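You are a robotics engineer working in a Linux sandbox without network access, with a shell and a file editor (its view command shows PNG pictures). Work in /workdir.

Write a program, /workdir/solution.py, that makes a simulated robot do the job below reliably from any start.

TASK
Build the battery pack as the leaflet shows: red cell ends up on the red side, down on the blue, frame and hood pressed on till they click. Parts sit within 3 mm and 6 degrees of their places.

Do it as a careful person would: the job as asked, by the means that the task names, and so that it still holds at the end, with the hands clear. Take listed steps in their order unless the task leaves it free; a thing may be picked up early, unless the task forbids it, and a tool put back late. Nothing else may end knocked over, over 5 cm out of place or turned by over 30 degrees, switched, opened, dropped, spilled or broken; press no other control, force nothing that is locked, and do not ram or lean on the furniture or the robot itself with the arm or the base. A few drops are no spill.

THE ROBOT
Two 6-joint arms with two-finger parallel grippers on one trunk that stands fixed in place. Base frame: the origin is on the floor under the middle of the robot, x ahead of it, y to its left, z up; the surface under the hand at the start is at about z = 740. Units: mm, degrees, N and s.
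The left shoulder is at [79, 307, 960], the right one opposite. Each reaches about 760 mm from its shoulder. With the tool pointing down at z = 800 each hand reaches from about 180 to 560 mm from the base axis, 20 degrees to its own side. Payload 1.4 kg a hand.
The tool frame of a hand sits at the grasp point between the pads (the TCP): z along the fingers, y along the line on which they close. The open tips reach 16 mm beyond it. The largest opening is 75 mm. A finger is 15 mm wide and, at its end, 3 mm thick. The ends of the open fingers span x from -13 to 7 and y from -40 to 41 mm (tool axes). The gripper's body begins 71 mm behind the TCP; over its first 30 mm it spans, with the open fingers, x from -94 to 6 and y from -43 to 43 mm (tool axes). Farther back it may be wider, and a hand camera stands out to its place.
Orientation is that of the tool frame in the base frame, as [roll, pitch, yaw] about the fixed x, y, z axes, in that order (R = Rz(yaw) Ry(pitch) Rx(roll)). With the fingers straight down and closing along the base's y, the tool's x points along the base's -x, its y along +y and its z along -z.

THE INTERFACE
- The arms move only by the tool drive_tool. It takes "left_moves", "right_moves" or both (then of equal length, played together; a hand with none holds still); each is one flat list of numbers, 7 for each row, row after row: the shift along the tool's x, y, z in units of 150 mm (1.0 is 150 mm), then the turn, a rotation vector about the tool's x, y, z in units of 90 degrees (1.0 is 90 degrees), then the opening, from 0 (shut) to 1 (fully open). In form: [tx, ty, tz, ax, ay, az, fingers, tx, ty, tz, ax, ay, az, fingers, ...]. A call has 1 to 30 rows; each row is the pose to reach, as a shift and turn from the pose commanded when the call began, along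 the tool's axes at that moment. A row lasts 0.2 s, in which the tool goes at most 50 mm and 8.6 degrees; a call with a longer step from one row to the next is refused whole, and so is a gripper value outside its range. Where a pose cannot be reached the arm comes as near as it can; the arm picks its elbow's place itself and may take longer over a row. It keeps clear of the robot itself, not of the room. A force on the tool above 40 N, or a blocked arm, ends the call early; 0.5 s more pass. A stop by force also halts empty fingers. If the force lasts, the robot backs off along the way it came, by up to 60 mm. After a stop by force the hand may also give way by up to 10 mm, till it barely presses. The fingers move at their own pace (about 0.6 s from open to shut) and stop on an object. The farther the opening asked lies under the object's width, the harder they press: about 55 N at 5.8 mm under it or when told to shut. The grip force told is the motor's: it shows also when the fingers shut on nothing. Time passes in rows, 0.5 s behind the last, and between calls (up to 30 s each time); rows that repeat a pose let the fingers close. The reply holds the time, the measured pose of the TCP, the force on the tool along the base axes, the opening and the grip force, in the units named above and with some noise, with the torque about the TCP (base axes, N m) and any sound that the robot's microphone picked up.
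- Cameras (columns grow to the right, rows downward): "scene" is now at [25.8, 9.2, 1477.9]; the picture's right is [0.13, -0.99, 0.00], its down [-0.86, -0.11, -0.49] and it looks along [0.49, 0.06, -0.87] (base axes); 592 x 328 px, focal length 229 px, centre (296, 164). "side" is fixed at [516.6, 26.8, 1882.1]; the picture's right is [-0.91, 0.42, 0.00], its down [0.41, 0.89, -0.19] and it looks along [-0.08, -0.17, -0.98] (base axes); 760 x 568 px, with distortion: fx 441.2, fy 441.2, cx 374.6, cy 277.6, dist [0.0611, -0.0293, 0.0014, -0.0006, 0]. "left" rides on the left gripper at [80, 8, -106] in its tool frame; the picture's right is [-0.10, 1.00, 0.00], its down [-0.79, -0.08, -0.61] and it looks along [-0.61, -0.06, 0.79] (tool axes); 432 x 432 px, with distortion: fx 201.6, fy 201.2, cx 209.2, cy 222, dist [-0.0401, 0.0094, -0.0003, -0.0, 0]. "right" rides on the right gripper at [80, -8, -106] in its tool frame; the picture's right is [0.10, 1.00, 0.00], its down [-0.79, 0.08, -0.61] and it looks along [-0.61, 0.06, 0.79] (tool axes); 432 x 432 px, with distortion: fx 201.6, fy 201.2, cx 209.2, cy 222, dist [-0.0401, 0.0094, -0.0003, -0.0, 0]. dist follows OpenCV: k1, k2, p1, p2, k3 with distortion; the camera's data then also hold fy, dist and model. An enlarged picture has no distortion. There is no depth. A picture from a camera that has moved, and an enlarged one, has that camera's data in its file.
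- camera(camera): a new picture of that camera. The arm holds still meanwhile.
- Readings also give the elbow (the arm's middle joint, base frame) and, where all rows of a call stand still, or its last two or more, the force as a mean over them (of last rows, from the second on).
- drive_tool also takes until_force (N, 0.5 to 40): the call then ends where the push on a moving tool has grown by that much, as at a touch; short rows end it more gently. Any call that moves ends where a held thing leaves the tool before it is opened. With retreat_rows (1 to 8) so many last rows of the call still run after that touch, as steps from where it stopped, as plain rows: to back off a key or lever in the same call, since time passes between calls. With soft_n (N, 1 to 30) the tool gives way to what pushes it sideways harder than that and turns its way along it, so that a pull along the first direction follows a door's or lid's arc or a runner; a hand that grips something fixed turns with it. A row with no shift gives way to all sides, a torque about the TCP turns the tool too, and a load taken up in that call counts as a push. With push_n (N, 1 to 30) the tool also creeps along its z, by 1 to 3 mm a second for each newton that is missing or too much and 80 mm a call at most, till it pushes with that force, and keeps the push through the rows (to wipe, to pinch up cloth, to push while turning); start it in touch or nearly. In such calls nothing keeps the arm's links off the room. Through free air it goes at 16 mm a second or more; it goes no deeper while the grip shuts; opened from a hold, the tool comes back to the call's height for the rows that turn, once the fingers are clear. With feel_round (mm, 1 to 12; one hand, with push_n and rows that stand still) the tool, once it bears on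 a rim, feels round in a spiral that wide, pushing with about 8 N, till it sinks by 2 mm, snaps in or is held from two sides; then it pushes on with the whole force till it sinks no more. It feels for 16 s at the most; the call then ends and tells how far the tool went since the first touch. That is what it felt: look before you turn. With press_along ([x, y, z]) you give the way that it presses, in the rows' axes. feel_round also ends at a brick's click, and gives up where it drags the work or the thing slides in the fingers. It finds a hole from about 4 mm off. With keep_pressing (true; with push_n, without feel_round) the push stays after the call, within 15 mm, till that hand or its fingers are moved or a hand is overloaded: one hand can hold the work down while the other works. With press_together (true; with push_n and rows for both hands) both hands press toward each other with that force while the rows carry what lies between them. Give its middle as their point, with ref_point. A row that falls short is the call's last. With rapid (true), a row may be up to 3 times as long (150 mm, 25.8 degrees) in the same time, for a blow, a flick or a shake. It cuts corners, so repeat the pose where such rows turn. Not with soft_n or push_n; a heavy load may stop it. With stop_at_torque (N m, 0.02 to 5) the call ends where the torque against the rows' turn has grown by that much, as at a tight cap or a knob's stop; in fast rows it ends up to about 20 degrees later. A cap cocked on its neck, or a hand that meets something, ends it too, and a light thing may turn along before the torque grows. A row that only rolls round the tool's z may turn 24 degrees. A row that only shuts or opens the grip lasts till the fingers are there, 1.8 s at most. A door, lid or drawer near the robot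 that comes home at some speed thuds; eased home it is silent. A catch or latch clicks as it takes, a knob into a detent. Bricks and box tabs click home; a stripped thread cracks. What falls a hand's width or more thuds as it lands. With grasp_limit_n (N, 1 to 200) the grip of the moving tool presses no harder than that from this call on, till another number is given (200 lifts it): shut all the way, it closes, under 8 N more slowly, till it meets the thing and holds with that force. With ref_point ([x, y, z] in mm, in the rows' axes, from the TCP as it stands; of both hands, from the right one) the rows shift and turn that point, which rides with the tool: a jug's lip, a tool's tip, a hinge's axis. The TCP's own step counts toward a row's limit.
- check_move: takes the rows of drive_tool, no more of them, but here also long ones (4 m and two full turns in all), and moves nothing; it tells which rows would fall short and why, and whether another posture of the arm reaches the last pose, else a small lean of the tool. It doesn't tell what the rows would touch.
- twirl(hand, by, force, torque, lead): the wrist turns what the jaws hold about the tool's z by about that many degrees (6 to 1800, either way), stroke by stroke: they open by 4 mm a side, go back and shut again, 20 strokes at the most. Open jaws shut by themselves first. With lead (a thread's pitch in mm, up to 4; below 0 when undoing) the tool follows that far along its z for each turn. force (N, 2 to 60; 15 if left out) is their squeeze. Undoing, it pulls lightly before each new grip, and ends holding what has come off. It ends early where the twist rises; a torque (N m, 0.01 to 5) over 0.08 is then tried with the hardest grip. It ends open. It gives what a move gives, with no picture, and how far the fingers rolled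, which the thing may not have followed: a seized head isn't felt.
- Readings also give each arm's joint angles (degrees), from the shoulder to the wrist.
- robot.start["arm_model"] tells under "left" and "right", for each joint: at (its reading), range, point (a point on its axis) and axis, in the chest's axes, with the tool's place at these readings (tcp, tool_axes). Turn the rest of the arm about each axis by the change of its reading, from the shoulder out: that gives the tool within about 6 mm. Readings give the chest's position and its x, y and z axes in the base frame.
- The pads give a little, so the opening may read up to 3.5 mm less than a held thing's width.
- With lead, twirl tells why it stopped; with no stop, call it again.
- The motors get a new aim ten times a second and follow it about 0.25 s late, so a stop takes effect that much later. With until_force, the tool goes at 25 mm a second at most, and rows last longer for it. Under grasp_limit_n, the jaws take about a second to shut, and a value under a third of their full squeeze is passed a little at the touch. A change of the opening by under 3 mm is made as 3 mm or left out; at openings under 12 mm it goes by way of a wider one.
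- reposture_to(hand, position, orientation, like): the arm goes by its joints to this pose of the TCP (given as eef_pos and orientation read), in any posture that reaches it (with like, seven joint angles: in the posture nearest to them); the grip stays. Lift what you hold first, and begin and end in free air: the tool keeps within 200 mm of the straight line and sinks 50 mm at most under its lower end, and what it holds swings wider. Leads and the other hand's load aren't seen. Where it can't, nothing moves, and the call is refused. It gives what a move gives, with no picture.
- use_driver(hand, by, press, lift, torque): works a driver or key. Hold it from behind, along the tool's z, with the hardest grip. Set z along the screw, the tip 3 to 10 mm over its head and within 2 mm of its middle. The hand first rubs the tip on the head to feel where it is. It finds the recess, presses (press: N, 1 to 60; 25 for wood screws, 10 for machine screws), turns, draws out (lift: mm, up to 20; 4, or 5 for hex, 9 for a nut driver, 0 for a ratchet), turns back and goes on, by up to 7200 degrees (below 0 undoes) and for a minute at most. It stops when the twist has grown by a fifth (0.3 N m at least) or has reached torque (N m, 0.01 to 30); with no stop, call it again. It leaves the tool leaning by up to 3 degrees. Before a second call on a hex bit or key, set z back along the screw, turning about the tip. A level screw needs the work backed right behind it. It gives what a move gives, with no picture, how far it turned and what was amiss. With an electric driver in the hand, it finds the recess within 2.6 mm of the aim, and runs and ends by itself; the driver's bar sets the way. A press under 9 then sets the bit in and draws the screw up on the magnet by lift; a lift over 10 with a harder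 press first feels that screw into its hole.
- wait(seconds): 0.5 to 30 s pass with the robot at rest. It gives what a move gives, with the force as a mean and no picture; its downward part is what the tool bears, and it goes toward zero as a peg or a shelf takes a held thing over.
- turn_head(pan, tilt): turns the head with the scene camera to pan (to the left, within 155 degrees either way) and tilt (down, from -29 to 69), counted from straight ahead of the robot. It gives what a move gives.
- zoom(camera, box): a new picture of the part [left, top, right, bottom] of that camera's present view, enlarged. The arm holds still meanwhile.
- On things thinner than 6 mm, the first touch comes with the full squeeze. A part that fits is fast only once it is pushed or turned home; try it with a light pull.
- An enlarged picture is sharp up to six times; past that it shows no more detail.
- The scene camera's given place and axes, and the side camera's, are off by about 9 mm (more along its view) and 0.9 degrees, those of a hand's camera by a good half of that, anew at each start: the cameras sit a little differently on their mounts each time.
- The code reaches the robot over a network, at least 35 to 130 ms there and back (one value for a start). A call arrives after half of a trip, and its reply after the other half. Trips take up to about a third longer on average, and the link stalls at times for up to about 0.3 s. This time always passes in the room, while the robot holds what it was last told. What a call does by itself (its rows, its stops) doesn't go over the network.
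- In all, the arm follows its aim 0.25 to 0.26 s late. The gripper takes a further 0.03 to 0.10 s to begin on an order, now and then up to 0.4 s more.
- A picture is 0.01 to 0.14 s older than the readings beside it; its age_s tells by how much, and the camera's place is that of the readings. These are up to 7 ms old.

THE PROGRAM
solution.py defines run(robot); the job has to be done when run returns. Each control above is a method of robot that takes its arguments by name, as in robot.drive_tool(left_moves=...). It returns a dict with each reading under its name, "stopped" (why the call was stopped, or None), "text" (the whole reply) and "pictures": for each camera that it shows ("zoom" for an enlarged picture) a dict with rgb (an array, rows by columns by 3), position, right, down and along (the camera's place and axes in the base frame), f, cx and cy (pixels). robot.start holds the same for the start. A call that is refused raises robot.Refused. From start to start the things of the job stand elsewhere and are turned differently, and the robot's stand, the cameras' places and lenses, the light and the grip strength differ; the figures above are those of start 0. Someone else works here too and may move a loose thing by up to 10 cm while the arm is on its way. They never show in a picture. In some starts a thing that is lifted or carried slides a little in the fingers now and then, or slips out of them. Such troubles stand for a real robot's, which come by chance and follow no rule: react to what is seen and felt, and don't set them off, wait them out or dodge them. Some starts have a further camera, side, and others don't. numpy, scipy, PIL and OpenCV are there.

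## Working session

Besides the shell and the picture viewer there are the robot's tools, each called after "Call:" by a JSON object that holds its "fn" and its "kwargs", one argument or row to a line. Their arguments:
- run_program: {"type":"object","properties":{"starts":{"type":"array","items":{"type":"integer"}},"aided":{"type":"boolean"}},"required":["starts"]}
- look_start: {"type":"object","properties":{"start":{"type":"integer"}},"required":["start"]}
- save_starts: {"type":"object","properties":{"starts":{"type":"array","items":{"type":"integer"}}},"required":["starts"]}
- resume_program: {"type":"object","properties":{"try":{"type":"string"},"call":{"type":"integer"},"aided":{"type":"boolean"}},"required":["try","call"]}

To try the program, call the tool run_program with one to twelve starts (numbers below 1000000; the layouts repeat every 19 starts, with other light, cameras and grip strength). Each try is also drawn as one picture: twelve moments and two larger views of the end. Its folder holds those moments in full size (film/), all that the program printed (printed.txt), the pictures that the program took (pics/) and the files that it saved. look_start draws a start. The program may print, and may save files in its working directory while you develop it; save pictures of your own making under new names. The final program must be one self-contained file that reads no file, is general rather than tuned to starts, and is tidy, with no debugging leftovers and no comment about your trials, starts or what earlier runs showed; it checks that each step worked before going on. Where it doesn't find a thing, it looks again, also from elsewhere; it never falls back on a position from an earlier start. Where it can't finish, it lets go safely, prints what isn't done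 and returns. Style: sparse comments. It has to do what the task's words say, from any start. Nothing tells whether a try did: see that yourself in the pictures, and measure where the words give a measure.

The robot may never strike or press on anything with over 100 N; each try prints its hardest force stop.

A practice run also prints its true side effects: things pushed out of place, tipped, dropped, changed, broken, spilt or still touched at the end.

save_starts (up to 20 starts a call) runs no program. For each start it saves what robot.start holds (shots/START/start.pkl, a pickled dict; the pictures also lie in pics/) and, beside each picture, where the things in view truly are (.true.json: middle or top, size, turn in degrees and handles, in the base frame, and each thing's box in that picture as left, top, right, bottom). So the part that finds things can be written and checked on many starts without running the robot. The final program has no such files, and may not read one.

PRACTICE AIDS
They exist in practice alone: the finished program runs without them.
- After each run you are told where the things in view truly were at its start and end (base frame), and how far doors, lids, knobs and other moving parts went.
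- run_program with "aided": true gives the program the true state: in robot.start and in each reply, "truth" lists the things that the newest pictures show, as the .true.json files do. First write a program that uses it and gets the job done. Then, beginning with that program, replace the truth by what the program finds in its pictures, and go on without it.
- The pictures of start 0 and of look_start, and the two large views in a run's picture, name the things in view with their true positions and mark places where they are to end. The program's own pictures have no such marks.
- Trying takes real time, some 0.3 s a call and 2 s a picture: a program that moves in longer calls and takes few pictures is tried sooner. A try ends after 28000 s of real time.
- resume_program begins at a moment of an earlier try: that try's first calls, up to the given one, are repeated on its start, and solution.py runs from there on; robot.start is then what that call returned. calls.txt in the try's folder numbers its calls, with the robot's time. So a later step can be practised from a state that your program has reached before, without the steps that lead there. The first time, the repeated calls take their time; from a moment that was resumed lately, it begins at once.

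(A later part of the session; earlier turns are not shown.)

```bash
cd /workdir && sed -n 200,475p plan.py
```

```text
        slant = np.where(tow, 1 + poses[:, None, 2, 0] + inward, np.abs(Ts[..., 2, 1]))
        level, cost = slant < .2 + self.daring / 15, np.full(slant.shape, np.inf)
        stops = [Ts]
        if kind == 'hood':
            stops.append(Ts.copy())
            stops[1][..., :3, 3] += grips.entry[index] @ poses[:, :3, :3].transpose(0, 2, 1)
        cost[level] = np.max([self.strain(arm, stop[level], lift) for stop in stops], 0) + 10 * slant[level]
        ok = np.isfinite(cost)
        if check and ok.any():
            widths = np.broadcast_to((grips.gap if gap is None else grips.width + gap)[index], ok.shape)[ok]
            rooms = [self.clearance(arm, shift(0, 0, up) @ stop[ok], widths, skip) for up in (0, lift) for stop in stops]
            cost[ok] += self.crowding(np.min(rooms, 0))
        out = np.full((len(poses), len(grips.T)), np.inf)
        out[:, index] = cost
        return out

    def takes(self, thing, T):
        """For each arm and grip: the cost of taking the thing at T, and the equivalent pose that gives it."""
        poses = T @ symmetries(thing.kind)
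        cost = np.array([self.costs(arm, thing.kind, poses, LIFT, thing) for arm in self.arms]) + GRIPS[thing.kind].cost
        return cost.min(1), poses[cost.argmin(1)]

    def seatings(self, thing, seat):
        """For each arm and grip: the cost of seating the thing, and its pose when it is let go."""
        hover, _, release = HEIGHTS[thing.kind]
        poses, extra = self.base.T @ shift(0, 0, release - seat[2, 3]) @ seat @ symmetries(thing.kind), 0
        if thing.kind == 'board':
            poses, extra = np.array([poses[0] @ pose(ry(-a)) for a in (0, 4, 8)]), np.array([[0], [3], [8]])
        cost = np.array([self.costs(arm, thing.kind, poses, hover - release, thing, GRIPS[thing.kind].final, gap=8)
                         for arm in self.arms]) + extra
        return cost.min(1), poses[cost.argmin(1)]

    def on_bench(self, points):
        return all(cv2.pointPolygonTest(self.bench, (float(x), float(y)), False) > 0 for x, y, _ in points)

    def free_spots(self, thing, radius):
        spots = grid(range(250, 600, 25), range(-500, 501, 25), TABLE + 11)
        around = spots[:, None] + circle(0, 0, radius + 40, [0], 8)
        on_bench = np.array([self.on_bench(ring) for ring in around])
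        room = np.min([other.shape.distance(apply(inv(other.T), spots)) for other, _ in self.obstacles(thing)], 0)
        spots, room = spots[on_bench & (room > radius + 22)], room[on_bench & (room > radius + 22)]
        chosen = []
        for spot in spots[np.argsort(-room)]:
            if all(norm(spot - other) > 45 for other in chosen):
                chosen.append(spot)
        return np.array(chosen).reshape(-1, 3)[:, :2]

    def rests(self, thing):
        """Poses in which the thing could be set down on free parts of the bench."""
        kind, radius = thing.kind, norm(np.ptp(thing.shape.bounds(), axis=0)[:2]) / 2
        if kind in CELLS:
            upright = spread_out(self.free_spots(thing, 20), [0], UPRIGHT)
            lying = spread_out(self.free_spots(thing, 38)[:30], range(0, 360, 30), CELL_LYING)
            return np.r_[upright, lying] if lean(thing.T) > 30 else upright
        spots = self.free_spots(thing, radius + 15 * (kind == 'hood'))
        upright = spread_out(spots, range(0, 360 // len(symmetries(kind)), 15), UPRIGHT)
        if kind in BARS and lean(thing.T) > 60:
            return np.r_[upright, spread_out(spots, range(0, 360, 15), BAR_FALLEN[np.sign(thing.T[2, 0])])]
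        return np.r_[upright, spread_out(spots, range(0, 360, 15), HOOD_LYING)] if kind == 'hood' else upright

    def at_rests(self, thing, rests, known, check=False):
        """For each rest: the least total cost over the known arms and grips, with that arm, grip and pose."""
        turns = symmetries(thing.kind)
        poses = (rests[:, None] @ turns).reshape(-1, 4, 4)
        if len(poses) > 800:
            halves = (self.at_rests(thing, half, known, check) for half in np.array_split(rests, 2))
            return [np.concatenate(column) for column in zip(*halves)]
        total = []
        for arm, cost in zip(self.arms, known):
            subset = np.zeros(len(cost), bool)
            usable = np.flatnonzero(np.isfinite(cost))
            subset[usable[np.argsort(cost[usable])[:120]][::1 + min(len(usable), 120) // 41]] = True
            total.append(self.costs(arm, thing.kind, poses, LIFT, thing, subset, check).astype(np.float32)
                         .reshape(len(rests), len(turns), -1) + cost.astype(np.float32))
        total = np.stack(total, 1)
        arm, turn, index = np.unravel_index(total.reshape(len(rests), -1).argmin(1), total.shape[1:])
        return total.min((1, 2, 3)), arm, index, rests @ turns[turn]

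    def plan(self, thing, seat, depth=2):
        """The first carry of the cheapest way to bring the thing to its seat, or None."""
        return self.plan_from(thing, thing.T, self.seatings(thing, seat), None, depth)

    def plan_from(self, thing, T, seatings, rests, depth):
        (take, sources), (put, targets), best = self.takes(thing, T), seatings, None
        if np.isinf(take).all() or np.isinf(put).all():
            return None
        a, i = np.unravel_index((take + put).argmin(), take.shape)
        if np.isfinite(take[a, i] + put[a, i]):
            best = Hop(self.arms[a], thing.kind, i, sources[a, i], targets[a, i], True, take[a, i] + put[a, i])
        if depth == 0 or best and best.cost < take.min() + put.min() + 14:
            return best
        rests = self.rests(thing) if rests is None else rests
        if not len(rests):
            return best
        first = self.at_rests(thing, rests, take)[0] + norm(rests[:, :2, 3] - T[:2, 3]) / 300
        total = first + self.at_rests(thing, rests, put)[0]
        for chosen in np.split(np.argsort(total)[:150], (10, 40)):
            chosen = chosen[np.isfinite(total[chosen])]
            if len(chosen):
                down, arms, indices, poses = self.at_rests(thing, rests[chosen], take, True)
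                cost = down + self.at_rests(thing, rests[chosen], put, True)[0] + 10
                k = cost.argmin()
                if cost[k] < (best.cost if best else np.inf):
                    return Hop(self.arms[arms[k]], thing.kind, indices[k], sources[arms[k], indices[k]], poses[k], False, cost[k])
        if best or depth == 1:
            return best
        reachable = np.flatnonzero(np.isfinite(first))
        for k in reachable[np.argsort(first[reachable])][::max(1, len(reachable) // 40)][:12]:
            down, (a,), (i,), (target,) = self.at_rests(thing, rests[[k]], take, True)
            onward = np.isfinite(down[0]) and self.plan_from(thing, target, seatings, rests, 1)
            if onward:
                return Hop(self.arms[a], thing.kind, i, sources[a, i], target, False, down[0] + onward.cost + 10)
        return None

    def way_down(self, arm):
        """A pose on the bench at which the arm can put down what it holds; failing that, where it took it."""
        thing = arm.held
        poses = (self.rests(thing)[:, None] @ symmetries(thing.kind)).reshape(-1, 4, 4)
        for arm.hold in () if arm.hop.tow else (arm.hold, arm.hop.grip):
            Ts = poses @ arm.hold
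            cost = self.strain(arm, Ts, LIFT) + 5 * np.abs(Ts[:, 2, 1]) + norm(poses[:, :2, 3] - (430, 130 * arm.side)) / 60
            cost += 30 * (poses[:, 2, 2] < .5) * (thing.kind in CELLS)
            for k in np.argsort(cost)[:min(300, np.isfinite(cost).sum())]:
                if self.clearance(arm, Ts[[k]], np.array([arm.width + 14]), thing)[0] > 3:
                    return poses[k]
        return arm.hop.source

    def fingertips(self, thing, spot, azimuths, width):
        """The arm and pose that best set both fingertips down about a spot, with the cost of it."""
        tilts = np.tile(np.arange(0, 72, 2), len(azimuths))
        Ts = np.array([pinch(*spot, a, t, .1) for a, t in zip(np.repeat(azimuths, 36), tilts)])
        best = (np.inf, None, None)
        for arm in self.arms:
            cost = self.strain(arm, Ts, 25) + tilts / 8
            ok = np.isfinite(cost)
            if ok.any():
                room = self.clearance(arm, shift(0, 0, 2) @ Ts[ok], np.full(ok.sum(), width), thing)
                cost[ok] += self.crowding(room)
            best = min(best, (cost.min() + norm(arm.tcp[:3, 3] - spot) / 100, arm, Ts[cost.argmin()]), key=lambda c: c[0])
        return best

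    def drawing(self, thing, arm, way, turns):
        """The cost, and the arm, pose and stroke, with which a fingertip bears on a part and draws it this way."""
        spots = apply(thing.T, RAKED[thing.kind]) + (0, 0, 10.5 * (thing.kind in CELLS))
        hands = [tool(arm.azimuth(thing.centre) + swing, tilt, roll) for swing, roll, tilt in turns]
        Ts = np.array([pose(R, spot - R @ TIPS[(TIPS @ R[2]).argmin()]) for spot in spots for R in hands])
        cost = 2 * self.strain(arm, Ts, 25) + self.strain(arm, shift(*way) @ Ts, 0)
        cost += Ts[:, :3, 3] @ way / STROKE / 10 + np.tile(np.abs(turns[:, 2]), len(spots)) / 8
        ok = np.isfinite(cost)
        if ok.any():
            shut = np.zeros(ok.sum())
            room = np.min([self.clearance(arm, shift(*way * k) @ Ts[ok], shut, thing) for k in (0, .5, 1)], 0)
            own = thing.shape.distance(apply(inv(thing.T) @ shift(0, 0, 3), arm.hand.spheres(Ts[ok], shut))) - arm.hand.radii
            cost[ok] += np.where(own.min(1) < 0, np.inf, self.crowding(room))
        return cost.min(), (arm, Ts[cost.argmin()], way)

    def raking(self, thing):
        """Rolled, the hand reaches farther: the stroke that draws a flat part nearer, or None."""
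        arm = self.arms[int(thing.centre[1] < 0)]
        way = rz(arm.azimuth(thing.centre)) @ (-STROKE, 0, 0)
        return cheapest([self.drawing(thing, arm, way, grid(0, (-60, -45, 45, 60), range(54, 67, 4)))])

    def pushing(self, thing, end, way, runs):
        """The cost, and the arm, pose and stroke, of a push with the shut fingertips that runs this way to its end."""
        strokes = []
        for arm in self.arms:
            choices = grid(arm.azimuth(end) + np.arange(-60, 61, 20), range(-18, 60, 6), 0)
            ends = np.array([pinch(*end, azimuth, tilt, .1) for azimuth, tilt, _ in choices])
            for run in runs:
                Ts, cost = shift(*way * -run) @ ends, self.strain(arm, ends, 40) + run / 50 + np.abs(choices[:, 1]) / 10
                cost += self.strain(arm, Ts, 40)
                ok = np.isfinite(cost)
                if ok.any():
                    stops = [(Ts[ok], None), (shift(0, 0, 40) @ Ts[ok], None), ((Ts[ok] + ends[ok]) / 2, thing), (ends[ok], thing)]
                    room = np.min([self.clearance(arm, stop, np.zeros(ok.sum()), skip, False) for stop, skip in stops], 0)
                    cost[ok] += 3 * self.crowding(room - 2)
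                strokes.append((cost.min(), (arm, Ts[cost.argmin()], way * run)))
        return min(strokes, key=lambda c: c[0])

    def toppling(self, hood):
        """The stroke that pushes a hood from its handle or its end onto its side, or None."""
        across = hood.T[:3, 0] * (1, 1, 0) / norm(hood.T[:2, 0])
        middle = np.r_[apply(hood.T, (0, 0, 41.5))[:2], TABLE + 85]
        return cheapest(self.pushing(hood, middle + across * k * 30, across * k, (70, 90, 110))
                        for k in (1, -1) if k * hood.T[2, 0] < .2)

    def prospect(self, thing, move):
        """How ill a part would lie for a grip after this slide; infinite if it would run into something."""
        points, crowd = apply(thing.T, thing.shape.filling()), [other for other, _ in self.obstacles(thing)]
        firm = [other for other in crowd if other not in self.loose or other.kind not in FLAT]

        def gap(T, things):
            return min(other.shape.distance(apply(inv(other.T) @ T, points)).min() for other in things)
        if gap(move, firm) < min(gap(pose(), firm), 0) or not self.on_bench(apply(move, points)):
            return np.inf
        cost = 2 * min(self.takes(thing, move @ thing.T)[0].min(), 30) - min(gap(move, crowd), 30) / 2
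        return cost + norm(np.abs(apply(move, thing.centre)[:2]) - (430, 250)) / 10

    def shoving(self, thing):
        """The stroke, a push from the side or a draw from above, that slides a part toward a good grip, or None."""
        size = np.sqrt(apply(thing.T, thing.shape.filling())[:, :2].var(0).sum())
        low, strokes = max(underside(thing.kind, thing.T), TABLE), []
        for angle, side, _ in grid(range(0, 360, 30), (-.7, 0, .7), 0):
            way, line = rz(angle) @ (1, 0, 0), grid(range(-90, 1, 3), side * size, (5, 15, 25, 35)) @ rz(angle).T
            line += np.r_[thing.centre[:2], low]
            touch = line[thing.shape.distance(apply(inv(thing.T), line)) < 4]
            if len(touch):
                end = np.r_[(touch[0] + way * STROKE)[:2], low + (20 if thing.kind == 'hood' else 3.5)]
                tries = [self.pushing(thing, end, way, STROKE + np.array([10, 25, 45]))]
                if side == 0 and (thing.kind in CELLS or thing.kind in FLAT and lean(thing.T) < 15):
                    turns = grid((-60, -30, 0, 30, 60), (-60, -45, 0, 45, 60), (-54, -40, 40, 54, 62))
                    tries += [self.drawing(thing, arm, way * STROKE, turns) for arm in self.arms]
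                cost, stroke = min(tries, key=lambda c: c[0])
                if np.isfinite(cost):
                    slide, turn = STROKE / (1 + side ** 2) * way, -STROKE * side / (1 + side ** 2) / size / DEG
                    move = shift(*thing.centre + slide) @ pose(rz(turn)) @ shift(*-thing.centre)
                    strokes.append((cost + self.prospect(thing, move), stroke))
        return cheapest(strokes)

    def overlook(self, arm, point, swing=0, tilt=15, roll=0):
        """A pose from which the arm's camera looks down at a point from the robot's side, or None."""
        choices = grid((40, 30, 22, 52, 70, 90, 110), range(230, 480, 20), (0, -20, 20))
        Ts = np.array([pose(R, point - rz(azimuth) @ ry(rise) @ (distance, 0, 0) - R @ arm.mount[:3, 3])
                       for rise, distance, more in choices for azimuth in [arm.azimuth(point) + swing + more]
                       for R in [tool(azimuth, tilt - max(rise - 45, 0), roll)]])
        cost = self.strain(arm, Ts, 0) + np.abs(choices - (40, 230, 0)) @ (.4, .02, .2)
        return self.roomy(arm, Ts, cost, 35)

    def roomy(self, arm, Ts, cost, room):
        """The cheapest of these poses that leaves so much room around the open hand, or None."""
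        ok = np.isfinite(cost)
        if ok.any():
            cost[ok] += np.where(self.clearance(arm, Ts[ok], np.full(ok.sum(), 75.), gains=False) > room, 0, np.inf)
        return cheapest(zip(cost, Ts))

    def vantage(self, arm, point):
        """A pose from which this arm's camera watches a point of the pack from its own side."""
        choices = grid(range(25, 90, 10), range(270, 480, 30), range(0, 50, 8))
        Ts = np.array([pose(R, point - rz(-arm.side * azimuth) @ ry(62 - tilt * .7) @ (distance, 0, 0) - R @ arm.mount[:3, 3])
                       for azimuth, distance, tilt in choices for R in [tool(-arm.side * azimuth, tilt)]])
        cost = self.strain(arm, Ts, 0) + choices[:, 1] / 25 + np.abs(choices[:, 0] - 70) / 12 + np.abs(choices[:, 2] - 34) / 6
        return self.roomy(arm, Ts, cost, 45)

    def path(self, arm, goal):
        """Postures that lead the arm and its load through free air to the goal."""
        start, width = arm.tcp, max(arm.width, arm.opening)
        load = apply(inv(arm.hold), arm.held.shape.filling()) if arm.held else []

        def raised(T, up, back):
            inward = arm.foot[:2] - T[:2, 3]
            return shift(*inward * back / norm(inward), up) @ T

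        def sweep(*corners):
            qs = np.array([ik(arm.foot, T)[0] for T in corners])
            legs = [np.linspace(a, b, 2 + int(np.abs(b - a).max() / 1.5)) for a, b in zip(qs, qs[1:])]
            return np.vstack([leg[1:] for leg in legs])
        steps = ((0, 0), (25, 0), (55, 5), (55, 45), (100, 40), (150, 90), (200, 160))
        ways = [(raised(start, *a), raised(goal, *b)) for _, a, b in
                sorted((sum(a) + sum(b), a, b) for a in steps for b in steps)]
        home = fk(arm.foot, np.array([0, -5, 85, 55, 0, 0.]))
        ways += [(a, home, b) for a, b in ways[::4]]
        best = (-np.inf, None)
        for way in ways:
            if min(arm.reach(T)[1] for T in way) < min(3, arm.reach(start)[1]):
                continue
            qs = sweep(start, *way, goal)
            Ts = np.array([start] + [fk(arm.foot, q) for q in qs])
            room = self.clearance(arm, Ts, np.full(len(Ts), width), arm.held, False)
            if len(load):
                room = np.minimum(room, self.room(load @ Ts[:, :3, :3].transpose(0, 2, 1) + Ts[:, None, :3, 3], 0, 1, arm.held))
            need = np.minimum(room[0] + .3 * norm(Ts[:, :3, 3] - start[:3, 3]), room[-1] + .3 * norm(Ts[:, :3, 3] - goal[:3, 3]))
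            spare = (room - np.minimum(need - 1, 20)).min()
            if spare >= 0:
                return qs
            best = max(best, (spare, qs), key=lambda c: c[0])
        return best[1]
```

```bash
cd /workdir && sed -n 1206,1400p runs/053_start163/log.txt | grep -v -e LAG -e chi -e offset | cut -c1-170; ls runs/053_start163 | head -20
```

```text
TAKE red right rake q [ 3.62 85.38 34.06  6.61 -2.96 57.85] [ -1.61 -38.89  10.14] [746.3]
    mv r dq [ -4.72  32.81 -22.1  -49.59  -2.72  57.16] err [ 0.14 -0.49 -0.76 -0.41  0.11 -0.17] lag [-0.25  1.08  0.42 -0.11 -0.32  0.42]
  see 249 r red q 0.75 moved [ 1.66  5.81  5.38  6.38 -0.9  -1.17]
  GATE 91.51
  PROPPED
    mv r dq [  0.3    0.73  10.9  -16.28   1.9   -0.01] err [ 0.06 -0.18  0.09  0.33 -0.27  0.36] lag [ 0.12  0.91 -0.04 -0.73  0.57 -0.05]
  see 250 r red q 0.71 moved [-2.13 -5.   -0.1  -0.1  -0.29  0.3 ]
   servo [-4.15  0.22 -0.75] 0.60
    mv r dq [ 0.   -1.03  1.7  -0.   -0.25 -0.61] err [ 0.12  0.36  0.09 -0.28  0.16  0.39] lag [ 0.   -0.87 -0.07  0.27 -0.4  -0.66]
  see 251 r red q 0.72 moved [-0.05 -0.84  0.56 -0.04 -0.1   0.05]
   servo [ 0.14 -1.09  4.32] 1.17
    mv r dq [-0.   -0.79  0.63  0.    0.28 -0.43] err [-0.05  0.53  0.07 -0.5   0.03  0.16] lag [ 0.06 -1.14 -0.08  0.49  0.35 -0.54]
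  see 252 r red q 0.72 moved [ 1.23  0.16 -0.08 -0.05 -0.19 -0.14]
   servo [ 0.9  -0.34  4.94] 1.02
    mv r dq [ 0.   -0.61  0.3   0.    0.11 -0.12] err [-0.04  0.13  0.13 -0.22 -0.09 -0.12] lag [ 0.1  -0.9  -0.16  0.21  0.46 -0.31]
  see 253 r red q 0.72 moved [ 0.45 -0.23  0.21  0.01 -0.11 -0.04]
   servo [ 0.29 -0.1   1.92] 0.78
    mv r dq [-0.01  1.58  0.13 -2.47  0.03  0.18] err [ 0.1  -0.63  0.81 -0.29  0.2   0.01] lag [ 0.01  1.42 -0.88 -0.2   0.2   0.29]
  see 254 r red q 0.73 moved [-1.15 -0.26 -0.53 -0.16 -0.02  0.06]
   servo [ 0.32  0.54 -2.92] 0.24
    mv r dq [ 0.    0.63 -0.61 -0.   -0.16  0.02] err [ 0.04 -0.25  0.45  0.06 -0.02  0.11] lag [-0.03  1.23 -0.56 -0.03 -0.33  0.16]
  see 255 r red q 0.75 moved [-0.49 -0.09 -0.12 -0.15 -0.08  0.05]
   servo [ 1.26 -0.06  0.4 ] 0.16
    mv r dq [-0.    0.82 -1.06  0.18  0.01 -0.14] err [-0.09 -0.38  0.27  0.7  -0.55  0.17] lag [ 0.06  1.43 -0.51 -0.22  0.19 -0.56]
    mv r dq [ -0.2  -11.64  26.28 -15.22   0.3   -0.31] err [-0.04  0.74 -0.64  0.81  0.19 -0.17] lag [-0.11 -1.56  0.34 -1.22  0.24 -0.23]
    mv r dq [ 0.   -6.12  1.98  4.14  0.    0.  ] err [-0.07  0.37 -1.05  0.52 -0.01 -0.19] lag [-0.04 -1.19  0.75 -0.04  0.44 -0.21]
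  distrust left [-0.    0.   -0.    0.   -0.    0.    0.03  0.02  0.  ] False
    mv r dq [-88.87 -73.46   3.73  94.22   1.06 -57.14] err [-0.09 -0.62 -0.35  0.12  0.66 -0.21] lag [-0.06 -0.19  0.05  0.35 -0.23 -0.18]
  distrust right [-0.    0.06 -0.03 -0.11 -0.09  0.16 -0.02 -0.04  0.01] False
  truth 2 []
survey [('holder', [480, 192, 752], 0), ('hood', [509, -408, 773], 90), ('board', [492, -59, 750], 0), ('red', [754, -205, 763], 12)]
    mv r dq [ 93.52  58.52 -20.55 -17.19  -0.61   0.89] err [-0.12  0.48 -0.25  0.11 -0.48  0.15] lag [ 0.28  0.57  0.01 -0.52  0.14  0.15]
  see 256 r red q 0.69 moved [  1.67  20.26 -10.85   4.34   6.51   3.83]
  PROPPED
TAKE red right rake q [ 3.53 78.21 48.75 -0.91 -3.08 57.76] [ -1.58 -38.88  10.15] [807.6]
    mv r dq [ -4.79  24.51  -8.62 -55.17  -2.74  57.09] err [ 0.15 -0.15  0.29  0.22  0.27 -0.14] lag [-0.27  1.06 -0.45 -0.66 -0.46  0.4 ]
  see 257 r red q 0.75 moved [ 2.17  1.05  3.36  6.49 -0.66 -1.07]
  GATE 101.10
  PROPPED
    mv r dq [  0.16   0.96   9.77 -17.55   1.35   0.12] err [ 0.17 -0.09 -0.07 -0.32  0.32  0.37] lag [ 0.04  1.05 -0.12 -0.19 -0.09 -0.07]
  see 258 r red q 0.72 moved [-2.39 -2.09  0.01 -0.1  -0.14  0.27]
   servo [-3.75  0.91 -2.93] 0.78
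    mv r dq [ 0.   -0.35  0.93 -0.   -0.43 -0.45] err [-0.01  0.28 -0.43  0.07  0.18  0.3 ] lag [ 0.05 -0.9   0.26 -0.06 -0.46 -0.63]
  see 259 r red q 0.72 moved [-0.01  0.26  0.39 -0.02 -0.12  0.07]
   servo [-0.88  0.47  0.53] 0.41
    mv r dq [ 0.    1.75 -0.51 -1.26 -0.2  -0.36] err [ 0.02 -0.12  0.22  0.03  0.19  0.04] lag [ 0.02  1.1  -0.48 -0.44 -0.52 -0.46]
  see 260 r red q 0.74 moved [-0.15 -0.05  0.13 -0.23 -0.19  0.02]
   servo [0.57 0.55 0.49] 0.21
    mv r dq [ 0.    0.58 -0.5  -0.19 -0.17 -0.07] err [-0.01 -0.14  0.22  0.09  0.11 -0.13] lag [ 0.03  1.16 -0.53 -0.51 -0.57 -0.3 ]
    mv r dq [ -0.32  -9.94  22.58 -12.79  -0.39  -0.03] err [ 0.02  0.41 -0.17  1.01  0.13 -0.44] lag [-0.19 -1.23  0.13 -1.44 -0.59  0.17]
    mv r dq [-0.   -6.27  1.86  4.41 -0.   -0.  ] err [ 0.07  0.12 -0.03 -0.3   0.08  0.04] lag [-0.24 -0.94 -0.02  0.74 -0.47 -0.18]
  distrust left [-0.    0.   -0.    0.    0.    0.    0.01 -0.    0.  ] False
    mv r dq [-88.77 -69.92  -4.39  98.66   1.69 -57.08] err [-0.42 -0.68  0.45 -0.14  0.04 -0.4 ] lag [ 0.26 -0.14 -0.77  0.57  0.1  -0.03]
  distrust right [-0.01  0.07 -0.01 -0.08 -0.04  0.08 -0.03 -0.01 -0.01] False
  truth 3 []
survey [('holder', [480, 192, 751], 0), ('hood', [509, -408, 773], 90), ('board', [492, -59, 750], 0), ('red', [747, -208, 758], 7)]
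TAKE red right rake q [ 4.82 72.93 56.17 -3.07 -2.4  43.25] [ -2.01 -31.21   9.94] [842.6]
    mv r dq [ 90.24  78.66 -23.75 -73.52  -2.49  43.74] err [-0.05  0.44 -0.75  0.58 -0.54 -0.14] lag [ 0.2   0.58  0.29 -1.    0.08  0.33]
  see 261 r red q 0.66 moved [ 0.29 11.1  -4.7   2.82  6.32  0.57]
  PROPPED
    mv r dq [-1.74  5.73 -0.45 -9.06 -4.7   4.05] err [ 0.13 -0.37  0.47 -0.64 -0.04 -0.04] lag [-0.17  1.26 -0.7   0.04 -0.26  0.27]
  see 262 r red q 0.61 moved [ 3.33 -1.12 -0.14  1.11 -0.12  0.15]
   servo [-1.98 -5.06 -3.22] 0.38
    mv r dq [ 0.   -0.52  1.12  0.    1.54 -0.31] err [ 0.06  0.23 -0.18 -0.35 -0.09 -0.03] lag [-0.14 -0.84  0.13  0.38  0.21 -0.28]
  see 263 r red q 0.60 moved [-0.37  1.61  0.5   0.71  0.44 -0.36]
   servo [ 0.68 -0.52  0.48] 1.20
    mv r dq [-0.41  2.29 -1.35 -1.05 -1.35  0.44] err [ 0.18  0.13 -0.12  0.01  0.32 -0.12] lag [-0.26  0.86 -0.44 -0.42 -0.61  0.36]
  see 264 r red q 0.54 moved [-0.18  0.6  -0.28  0.75  0.98  0.31]
   servo [ 0.36 -1.31  0.77] 0.53
    mv r dq [-0.3   0.54 -0.38 -0.27 -0.73  0.06] err [ 0.05 -0.05  0.03  0.43 -0.05  0.13] lag [-0.18  1.01 -0.56 -0.83 -0.33  0.15]
    mv r dq [ -0.54 -11.07  24.34 -13.65  -0.37  -0.4 ] err [ 0.26  0.79 -0.51  0.96  0.38  0.13] lag [-0.39 -1.47  0.52 -1.37 -0.76 -0.43]
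    mv r dq [ 0.   -5.96  1.41  4.55  0.    0.  ] err [-0.08  0.33 -0.   -0.35 -0.38  0.04] lag [-0.05 -1.01  0.01  0.83 -0.   -0.34]
  distrust left [-0.01  0.   -0.    0.    0.    0.    0.02  0.1   0.01] False
    mv r dq [-87.41 -70.15  -0.49  91.86   8.18 -46.98] err [-0.12 -0.41 -0.15  0.24 -0.06  0.02] lag [-0.01 -0.27 -0.37  0.24  0.21 -0.32]
  distrust right [ 0.03 -0.27  0.14  0.56  0.22 -0.07  0.16 -0.11 -0.12] False
  truth 4 []
survey [('holder', [480, 191, 752], 0), ('hood', [509, -408, 773], 90), ('board', [492, -59, 750], 0), ('red', [722, -208, 763], 12)]
TAKE red right rake q [  5.09  63.75  72.97 -10.68  -2.4   43.25] [ -1.98 -39.44  10.04] [895.0]
    mv r dq [ 90.25  68.77  -6.72 -80.26  -2.12  43.17] err [-0.03  0.13 -0.36 -0.07 -0.35 -0.23] lag [ 0.2   0.83 -0.12 -0.34 -0.03  0.51]
  see 265 r red q 0.75 moved [ 1.39 16.79 -8.47 10.85  6.38  2.7 ]
  PROPPED
    mv r dq [ -2.84   8.8    5.14 -24.89  -7.59   2.77] err [ 0.1   0.29 -0.24  0.34  0.16  0.2 ] lag [-0.2   0.63 -0.13 -0.73 -0.44  0.15]
  see 266 r red q 0.74 moved [ 2.69 -0.15  0.6  -0.27  0.77 -0.28]
   servo [ 0.67 -3.51  3.42] 0.41
    mv r dq [-0.   -0.76  0.64  0.    1.14 -0.09] err [-0.18  0.62 -0.39 -0.11 -0.4  -0.02] lag [ 0.05 -1.18  0.4   0.07  0.57 -0.29]
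  see 267 r red q 0.69 moved [-0.31 -0.32  0.27 -0.09  0.3  -0.04]
   servo [-0.15  1.13  3.92] 0.92
    mv r dq [ 0.   -0.52  0.31  0.   -0.34  0.17] err [ 0.    0.14  0.09 -0.01 -0.25  0.13] lag [ 0.05 -0.88  0.03 -0.04 -0.08  0.16]
  see 268 r red q 0.71 moved [-0.7  -0.02  0.26 -0.11  0.42  0.17]
   servo [ 1.27 -0.37  2.16] 0.56
    mv r dq [-0.18  2.17 -1.19 -1.35 -0.56 -0.06] err [ 0.09 -0.02  0.    0.59  0.21 -0.01] lag [-0.22  0.85 -0.3  -1.08 -0.46 -0.29]
  see 269 r red q 0.70 moved [ 0.61  0.71 -0.35 -0.1  -0.14  0.01]
   servo [ 1.99 -0.88  1.75] 0.54
    mv r dq [ 0.    0.   -0.31  0.    0.29 -0.11] err [-0.01  0.08  0.34 -0.21  0.33  0.13] lag [-0.18  0.76 -0.64  0.08 -0.04 -0.43]
  see 270 r red q 0.66 moved [ 0.5   0.36 -0.17 -0.01 -0.29 -0.07]
   servo [1.58 0.72 2.22] 0.80
    mv r dq [ 0.    0.   -0.35  0.   -0.24 -0.13] err [ 0.    0.15 -0.36  0.11 -0.02  0.05] lag [-0.18  0.61 -0.18 -0.24 -0.29 -0.44]
  see 271 r red q 0.70 moved [-0.26 -0.06 -0.19 -0.05 -0.18 -0.01]
   servo [-1.11  0.12 -0.78] 0.40
    mv r dq [-0.12  0.53 -0.07 -0.39 -0.5  -0.02] err [-0.03 -0.17 -0.05  0.58  0.09  0.25] lag [-0.16  1.   -0.38 -1.25 -0.4  -0.37]
    mv r dq [ -0.62  -7.41  18.54 -11.44  -0.68  -0.53] err [-0.01 -0.07 -0.34  0.3   0.43  0.56] lag [-0.18 -0.72  0.44 -0.97 -0.74 -0.98]
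    mv r dq [ 0.   -6.82  2.13  4.69  0.    0.  ] err [-0.05  0.23 -0.09 -0.22 -0.02  0.04] lag [-0.13 -1.02  0.19  0.63 -0.28 -0.46]
  distrust left [ 0.01 -0.    0.   -0.   -0.   -0.   -0.02 -0.05 -0.01] False
    mv r dq [-86.22 -66.12 -16.39 112.84  10.65 -46.07] err [ 0.22 -0.28 -0.04 -0.06  0.33  0.03] lag [-0.41 -0.5  -0.39  0.46 -0.13 -0.45]
  distrust right [-0.01  0.12 -0.05 -0.18  0.07 -0.29 -0.06  0.07 -0.01] False
  truth 5 []
survey [('holder', [480, 191, 751], 0), ('hood', [509, -408, 773], 90), ('board', [492, -59, 750], 0), ('red', [729, -209, 758], 8)]
TAKE red right stage q [11.2  73.12 48.69 13.38 11.46  1.79] cost 25.51 [953.4]
    mv r dq [ 95.98  79.01 -32.77 -55.79  11.2    1.47] err [-0.06  0.35 -0.45  0.09 -0.33  0.29] lag [ 0.24  0.49  0.03 -0.76  0.43 -0.04]
  see 272 r red q 0.77 moved [ 0.28  8.05 -2.98  4.26  6.65  1.21]
  PROPPED
    mv r dq [ -2.18  -0.16   9.68 -14.28  -6.29   1.85] err [-0.03  0.36 -0.83  0.45  0.3  -0.04] lag [-0.23  0.38  0.93 -1.14 -0.6   0.21]
  see 273 r red q 0.62 moved [ 3.25 -1.2  -1.15 -0.18 -0.16 -0.29]
   servo [-2.55 -2.01 -1.59] 0.25
calls.txt
film
film.png
log.txt
pics
printed.txt
s
solution.py
survey0.pkl
survey1.pkl
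survey2.pkl
survey3.pkl
survey4.pkl
survey5.pkl
```

```bash
cd /workdir && grep -l "rake" runs/*/log.txt | while read f; do echo "$f: $(grep rake $f | sed 's/.*q \[\([^]]*\)\].*/\1/' | awk '{printf "%s ", $3}')"; done
```

```text
runs/037_start106/log.txt: 51.23 56.52 
runs/037_start125/log.txt: 50.09 
runs/037_start68/log.txt: 44.95 49.91 
runs/037_start87/log.txt: 46.63 57.22 
runs/038_start144/log.txt: 40.55 
runs/039_start70/log.txt: 65.56 
runs/043_start100/log.txt: 122.13 135.1 121.66 
runs/047_start103/log.txt: 74.93 73.2 
runs/048_start97/log.txt: 63.61 
runs/049_start108/log.txt: 67.44 52.98 
runs/049_start112/log.txt: 57.86 
runs/049_start114/log.txt: 62.37 
runs/049_start118/log.txt: 67.64 71.81 
runs/049_start119/log.txt: 56.52 
runs/050_start112/log.txt: 65.05 64.43 63.91 70.54 
runs/051_start117/log.txt: 62.57 60.58 63.92 73.63 73.8 73.73 60.11 73.68 74.96 77.52 78.91 
runs/052_start111/log.txt: 82.3 114.4 98.48 97.04 103.59 96.87 
runs/053_start163/log.txt: 40.95 34.06 48.75 56.17 72.97 
```

```bash
cd /workdir && ls runs/053_start163/s | grep -E "^0?(239|24[0-9])" ; awk '$0 ~ /t *=|time/ || 1' runs/053_start163/calls.txt | grep -n -E " (67[0-9]|68[0-9]|69[0-9]|70[0-9]|71[0-2])\.[0-9]" | cut -c1-200 | head -50; sed -n 1150,1194p runs/053_start163/log.txt | grep LAG | cut -c1-250
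```

```text
239_red.jpg
240_red.jpg
241_red.jpg
242_red.jpg
243_red.jpg
244_red.jpg
245_red.jpg
246_red.jpg
247_red.jpg
248_red.jpg
249_red.jpg
389:389 671.5 s drive_tool
390:390 674.5 s drive_tool
391:391 674.5 s zoom
392:392 680.8 s drive_tool
393:393 684.9 s drive_tool
394:394 689.4 s drive_tool
395:395 690.2 s reposture_to
396:396 691.8 s drive_tool
397:397 691.8 s zoom
398:398 695.6 s drive_tool
399:399 695.6 s zoom
400:400 697.3 s drive_tool
401:401 697.4 s zoom
402:402 699.3 s drive_tool
403:403 699.4 s zoom
404:404 701.9 s drive_tool
405:405 702.0 s zoom
406:406 703.6 s drive_tool
407:407 703.7 s zoom
408:408 705.4 s drive_tool
409:409 705.5 s zoom
410:410 707.2 s drive_tool
411:411 707.2 s zoom
412:412 709.1 s drive_tool
413:413 709.1 s zoom
414:414 711.1 s drive_tool
    LAG 1 85.18 -9.38 79.01 75.19 1.56 -1.90 1.00 -1.00 1.00 1.00 -1.00 -1.00 0.25 -1.01 0.21 0.52 -0.58 -0.72 106.99 -50.98 19.17 36.46 -30.67 -32.16 1 0
    LAG -1 4.53 76.01 39.75 15.21 -2.87 42.68 1.00 1.00 -1.00 1.00 1.00 1.00 0.04 0.68 1.06 -1.00 0.19 0.31 -14.04 21.58 -18.28 -8.87 -9.49 37.67 1 0
    LAG -1 4.41 75.35 42.29 13.19 -3.04 42.66 -1.00 -1.00 1.00 -1.00 -1.00 1.00 -0.07 -0.24 -0.60 0.00 -0.43 0.32 -0.05 -0.37 2.24 -1.68 -0.28 0.10 1 0
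    LAG -1 3.94 89.85 23.71 21.38 -3.76 42.46 -1.00 1.00 -1.00 1.00 -1.00 -1.00 -0.12 -2.88 1.72 -2.04 -0.19 -0.38 -0.51 10.82 -16.23 5.77 -0.60 -0.32 1 0
    LAG -1 3.92 87.90 20.58 22.59 -3.14 42.20 -0.00 -1.00 -1.00 0.00 1.00 -1.00 -0.04 -1.33 2.13 -1.24 0.20 -0.22 0.00 -2.66 -0.37 0.00 0.31 -0.22 1 0
    LAG -1 3.92 85.93 26.49 18.64 -3.49 42.07 -0.00 1.00 1.00 0.00 -1.00 -0.00 -0.05 3.26 -5.57 3.91 -0.40 -0.09 0.00 0.50 0.34 0.00 -0.43 0.04 1 0
    LAG -1 3.94 88.66 24.20 17.63 -3.54 42.12 -0.00 1.00 -1.00 -1.00 -1.00 1.00 -0.06 0.47 -0.22 0.18 -0.42 0.53 -0.03 2.40 -1.88 -0.39 -0.15 0.28 1 0
    LAG -1 3.92 87.39 24.83 17.81 -3.11 42.27 -0.00 -1.00 1.00 0.00 1.00 1.00 -0.05 -0.10 0.72 -0.21 0.17 0.40 0.00 -0.75 1.35 0.00 0.08 0.24 1 0
    LAG -1 4.06 88.85 25.27 17.96 -3.44 42.40 -0.00 1.00 1.00 0.00 -1.00 1.00 -0.18 -0.06 0.04 -0.18 -0.40 0.26 0.00 0.61 0.49 0.00 -0.41 0.09 1 0
    LAG -1 3.99 90.59 19.13 21.62 -2.66 42.17 -0.00 -1.00 0.00 0.00 1.00 -1.00 -0.00 -3.24 5.83 -3.70 0.19 -0.10 0.00 -0.88 0.01 0.00 0.44 -0.06 1 0
    LAG -1 4.01 88.43 22.70 19.62 -3.33 42.03 -0.00 -0.00 1.00 0.00 -1.00 -1.00 -0.03 1.54 -3.11 1.97 -0.30 -0.21 0.00 0.00 0.46 0.00 -0.66 -0.10 1 0
```

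```bash
cd /workdir && sed -n 1,200p plan.py
```

```text
from survey import *  #dev

PAD = np.array([(7, 0, 3.3), (5.7, 0, 16.4), (-5.4, 0, 16.4), (-17.2, 0, 3.3)])
# Heights of a part's underside over the bench: clear of the pack, meeting its guides, let go.
HEIGHTS = dict(plus=(92, 43.7, 31), minus=(92, 43.7, 31), frame=(98, 84, 79), red=(104, 91, 84), blue=(104, 91, 84),
               board=(122, 112, 96), hood=(122, 84, 40))
LIFT = 45.
TOW_PAD = (-2, 0, 10)
TIPS = grid((-5.2, 5.3), (-2.9, 2.9), 16)
# Where a fingertip may bear on a part to draw it along, and how far it draws.
RAKED = dict(frame=[(x, y, 12) for x, y in POCKETS], board=grid((-13, 13), (-24, 24), 3),
             **{kind: grid(0, (-40, -32, -20, -5, 10, 38), 8) for kind in BARS},
             **{kind: grid(0, 0, (12, 35, 58)) for kind in CELLS})
STROKE = 50.


def pinch(x, y, lowest, azimuth, tilt, level=6):
    """Tool pose whose pads reach down to lowest and, level mm above that, are centred on x, y."""
    corners = PAD @ tool(0, tilt).T
    z = corners[:, 2] - corners[:, 2].min() - level
    cuts = [corners[i - 1, 0] + (corners[i, 0] - corners[i - 1, 0]) * z[i - 1] / (z[i - 1] - z[i])
            for i in range(4) if z[i - 1] * z[i] <= 0]
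    return pose(rz(azimuth), (x, y, lowest)) @ pose(tool(0, tilt), (-np.mean(cuts), 0, -corners[:, 2].min()))


def cheapest(choices):
    cost, choice = min(choices, key=lambda c: c[0], default=(np.inf, None))
    return choice if np.isfinite(cost) else None


class Hand:
    """Spheres that fill the gripper, its camera and the wrist."""

    def __init__(self, camera=pose(ry(-37.7) @ rz(90), (80, 0, -106))):
        rows = [(*p, 5.5, 0, 1) for p in apply(camera, grid((-6, 6), (-6, 6), (-18, 6)))]
        rows += [(*apply(camera, (0, 0, -6)), 12, 0, 1), (45, camera[1, 3], -106, 12, 0, 1)]
        for z in (14.6, 10, 5, -2, -10, -20, -32, -45, -58):
            back, thick = finger_section(z)
            r = thick / 2
            for x in np.linspace(back + r, 6 - r, 2 + int((6 - back) / (thick + 6))):
                rows += [(x, k * r, z, r + max(0, -z) * .06, k, 8 if z > -5 else 2) for k in (-1, 1)]
        rows += [(x, y, z, 21, 0, 1) for x, y, z in grid((-78, -44, -10), (-28, 0, 28), (-76, -96))]
        rows += [(-44, 0, -130, 40, 0, 1), (-44, 0, -166, 45, 0, 1)]
        rows = np.array(rows, float)
        self.centres, self.radii, self.sides, self.gains = rows[:, :3], rows[:, 3], rows[:, 4], rows[:, 5]

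    def spheres(self, Ts, widths):
        local = self.centres + np.multiply.outer(np.multiply.outer(widths, self.sides) / 2, (0, 1, 0))
        return local @ Ts[:, :3, :3].transpose(0, 2, 1) + Ts[:, None, :3, 3]


def hood_walls():
    s = Shape()
    for k in (-1, 1):
        s.box(-32.5, 32.5, 51.5 * k, 54 * k, 0, 83, '')
    s.box(-32.5, 32.5, -54, 54, 80.5, 83, '')
    return s


def robot_stand():
    s = Shape()
    s.box(-200, 195, -450, 450, 850, 905, '')
    s.rod(0, 0, 124, 0, 1600)
    for y in (-300, 300):
        s.rod(60, y, 70, 880, 1005)
    return Thing('wall', pose(), s)


def tows():
    """Grips of a nearly level hand on a lying hood, one finger over the other: on its upper wall or on its handle."""
    rows = []
    for roll, a, _ in grid((-90, 90), range(-90, 91, 10), 0):
        spots = [((-30, y, 63.7), a, 80, 2.5, 26, 3) for y in (-25, 0, 25) if abs(a) < 75]
        spots += [((55.5, 14 * np.sign(a), 32.5), a + 180, 72, 10.6, 30, 6 + (80 - abs(a)) / 10)]
        for spot, azimuth, tilt, width, gap, cost in spots:
            R = tool(azimuth, tilt, roll)
            rows.append((inv(HOOD_LYING) @ pose(R, spot - R @ TOW_PAD), width, gap, cost, False))
    return rows


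def tow_entry(T, gap):
    """The shift that takes the fingers of a tow grip clear of the hood, as seen from above."""
    hand = Hand()
    fingers = hand.spheres(T[None], [gap])[0]
    for out in range(0, 60, 2):
        entry = -20 * T[:3, 2] + (0, 0, out if T[2, 3] > 42 else -out)
        if (SHAPES['hood'].distance((fingers + entry) * (0, 1, 1)) - hand.radii)[hand.sides != 0].min() > 7:
            break
    return entry


def drooped(T):
    """A tow grip once the hood hangs in it, its walls flat on the pads."""
    axis = np.cross(T[:3, 1], (np.sign(T[0, 1]), 0, 0))
    pad = apply(T, TOW_PAD)
    return shift(*pad) @ twist(np.r_[0, 0, 0, axis / DEG]) @ shift(*-pad) @ T


class Grips:
    """The ways to hold one kind of part. Those not marked final only serve to move it about the bench."""

    def __init__(self, kind):
        rows, tilts = [], range(-28, 60, 4)
        if kind in CELLS:
            rows = [(pinch(0, 0, 54, 0, t), 21, 38, abs(t - 40) / 12, True) for t in range(-40, 72, 4)]
            lying = inv(CELL_LYING)
            rows += [(lying @ pinch(x, 0, 3.5, a, t, 7), 21, 38, 4, False) for x in (0, 22) for a in (0, 180) for t in tilts[::2]]
            rows += [(lying @ pinch(0, 0, 4, a, 20, 6.5), 70, 75, 9, False) for a in (90, 270)]
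        elif kind in BARS:
            width = 12 if kind == 'red' else 9
            rows = [(pinch(0, STUD, 11, a, t), width, 28, 0, True) for a in range(0, 360, 10) for t in tilts]
            rows += [(pinch(0, STUD, 13, a, t), width, 28, 4, False) for a in (0, 180) for t in (*range(-60, -28, 4), 60, 64, 68)]
            rows += [(inv(rest) @ pinch(0, y, 8, a, t), 8, 26, 4, False) for rest in BAR_FALLEN.values() for y in (-30, -5)
                     for a in (90, 270) for t in tilts[::2]]
            rows += [(pinch(0, y, 2, a, t, 3.5), 20, 38, 4 + 8 * (abs(y) > 45), False) for y in (-47, -43, -5, 43, 47)
                     for a in (90, 270) for t in [*range(-28, 44, 4), *range(44, 61, 2)]]
        elif kind == 'board':
            rows = [(pinch(0, 0, 6, a, t), 13.6, 25, 0, a == 0) for a in (0, 180) for t in range(-28, 60, 2)]
            rows += [(pinch(0, 0, 6, a, t), 21.8, 36, 0, False) for a in (90, 270) for t in tilts]
        elif kind == 'frame':
            rows = [(pinch(x, 44, 13.5, a, t, 3.5), 4, 14, 0, True) for x in (-13, 13) for a in range(0, 360, 15) for t in tilts]
            rows += [(pinch(0, y, 2, 90, t), 57, 74, abs(y) / 20, False) for y in (-38, 0) for t in tilts]
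        elif kind == 'hood':
            rows = [(pinch(0, 0, z, 0, t, 5), 44, 60, z - 85.5, t > 0) for t in range(-62, 104, 3) for z in (85.5, 89)]
            rows += [(pinch(0, 0, 86, 90, t, 5), 10.6, 28, 6, False) for t in range(-60, 104, 8)]
        towing = tows() if kind == 'hood' else []
        self.T, self.width, self.gap, self.cost, self.final = (np.array(column) for column in zip(*rows, *towing))
        self.tow = np.arange(len(self.T)) >= len(rows)
        self.entry = np.array([(0, 0, 7 * (kind == 'hood'))] * len(rows) + [tow_entry(row[0], row[2]) for row in towing], float)
        hand = Hand()
        P = hand.spheres(self.T, self.gap)
        room = np.where(hand.gains < 8, SHAPES[kind].distance(P), 99)
        room = np.where(np.outer(self.tow, hand.sides != 0), hood_walls().distance(P) - 2, room - 8 * self.tow[:, None])
        self.cost = np.where((room - hand.radii).min(1) > 0, self.cost, np.inf)


GRIPS = {kind: Grips(kind) for kind in NAMES}


class Hop:
    """One carry: the arm takes a part at source by grip number index and sets it down at target."""

    def __init__(self, arm, kind, index, source, target, final, cost):
        self.arm, self.source, self.target, self.final, self.cost = arm, source, target, final, cost
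        grips = GRIPS[kind]
        self.grip, self.width, self.gap = grips.T[index], grips.width[index], grips.gap[index]
        self.entry, self.tow = grips.entry[index], grips.tow[index]


class Planner:
    """Knows what stands where, and finds grips and ways that keep clear of it."""

    def __init__(self):
        self.arms, self.walls, self.hands, self.loose, self.placed = [], [], [], [], []
        self.base, self.bench, self.stand, self.daring = None, None, robot_stand(), 0

    def obstacles(self, skip=None):
        return ([(t, 0) for t in [self.base] + self.placed if t is not skip] + [(t, 6) for t in self.walls + self.hands] +
                [(t, 3 if t.rough is None else 6) for t in self.loose if t is not skip])

    def room(self, P, radii, gains, skip=None):
        """Least gap between each set of spheres and the bench with all that is on it."""
        least = ((P[..., 2] - TABLE - radii) * gains).min(-1)
        close, gaps = P[..., 0] < 300, np.full(P.shape[:-1], 200.)
        gaps[close] = self.stand.shape.distance(P[close])
        least = np.minimum(least, (gaps - radii - 6).min(-1))
        for thing, margin in self.obstacles(skip):
            near = norm(P - thing.centre) < norm(np.ptp(thing.shape.bounds(), axis=0)) / 2 + radii + 52
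            gaps = np.full(near.shape, 200.)
            gaps[near] = thing.shape.distance(apply(inv(thing.T), P[near]))
            least = np.minimum(least, ((gaps - radii - margin) * (1 if margin else gains)).min(-1))
        return least

    def clearance(self, arm, Ts, widths, skip=None, gains=True):
        P = np.concatenate([arm.hand.spheres(Ts, widths), links(arm.foot, ik(arm.foot, Ts)[0])], 1)
        gains = np.r_[arm.hand.gains, np.ones(len(LINK_RADII))] if gains else 1
        return self.room(P, np.r_[arm.hand.radii, LINK_RADII], gains, skip)

    @staticmethod
    def crowding(room):
        return np.where(room > 0, 20 / (np.clip(room, 0, 20) + 2), np.inf)

    def strain(self, arm, Ts, lift):
        """What it costs the arm to stand at each pose and to rise from it; infinite where it can't."""
        cost = 0
        for up in (0, lift):
            q, room = arm.reach(shift(0, 0, up) @ Ts)
            cost = np.maximum(cost, np.where(room > 6 - self.daring, 40 / np.maximum(room - 3, 1), np.inf) +
                              (q[..., 4] / 45) ** 2 + (q[..., 5] / 110) ** 4)
        for T in arm.shunned:
            cost = cost + 6 * (norm(Ts[..., :3, 3] - T[:3, 3]) < 70) * ((Ts[..., :3, :3] * T[:3, :3]).sum((-1, -2)) > 2.9)
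        return cost

    def costs(self, arm, kind, poses, lift, skip=None, subset=True, check=True, gap=None):
        """Cost of each grip at each pose."""
        grips = GRIPS[kind]
        index = np.flatnonzero(subset & np.isfinite(grips.cost))
        Ts, tow = poses[:, None] @ grips.T[index], grips.tow[index]
        inward = (Ts[..., :2, 2] * (Ts[..., :2, 3] - arm.foot[:2])).sum(-1) < 250
        slant = np.where(tow, 1 + poses[:, None, 2, 0] + inward, np.abs(Ts[..., 2, 1]))
```

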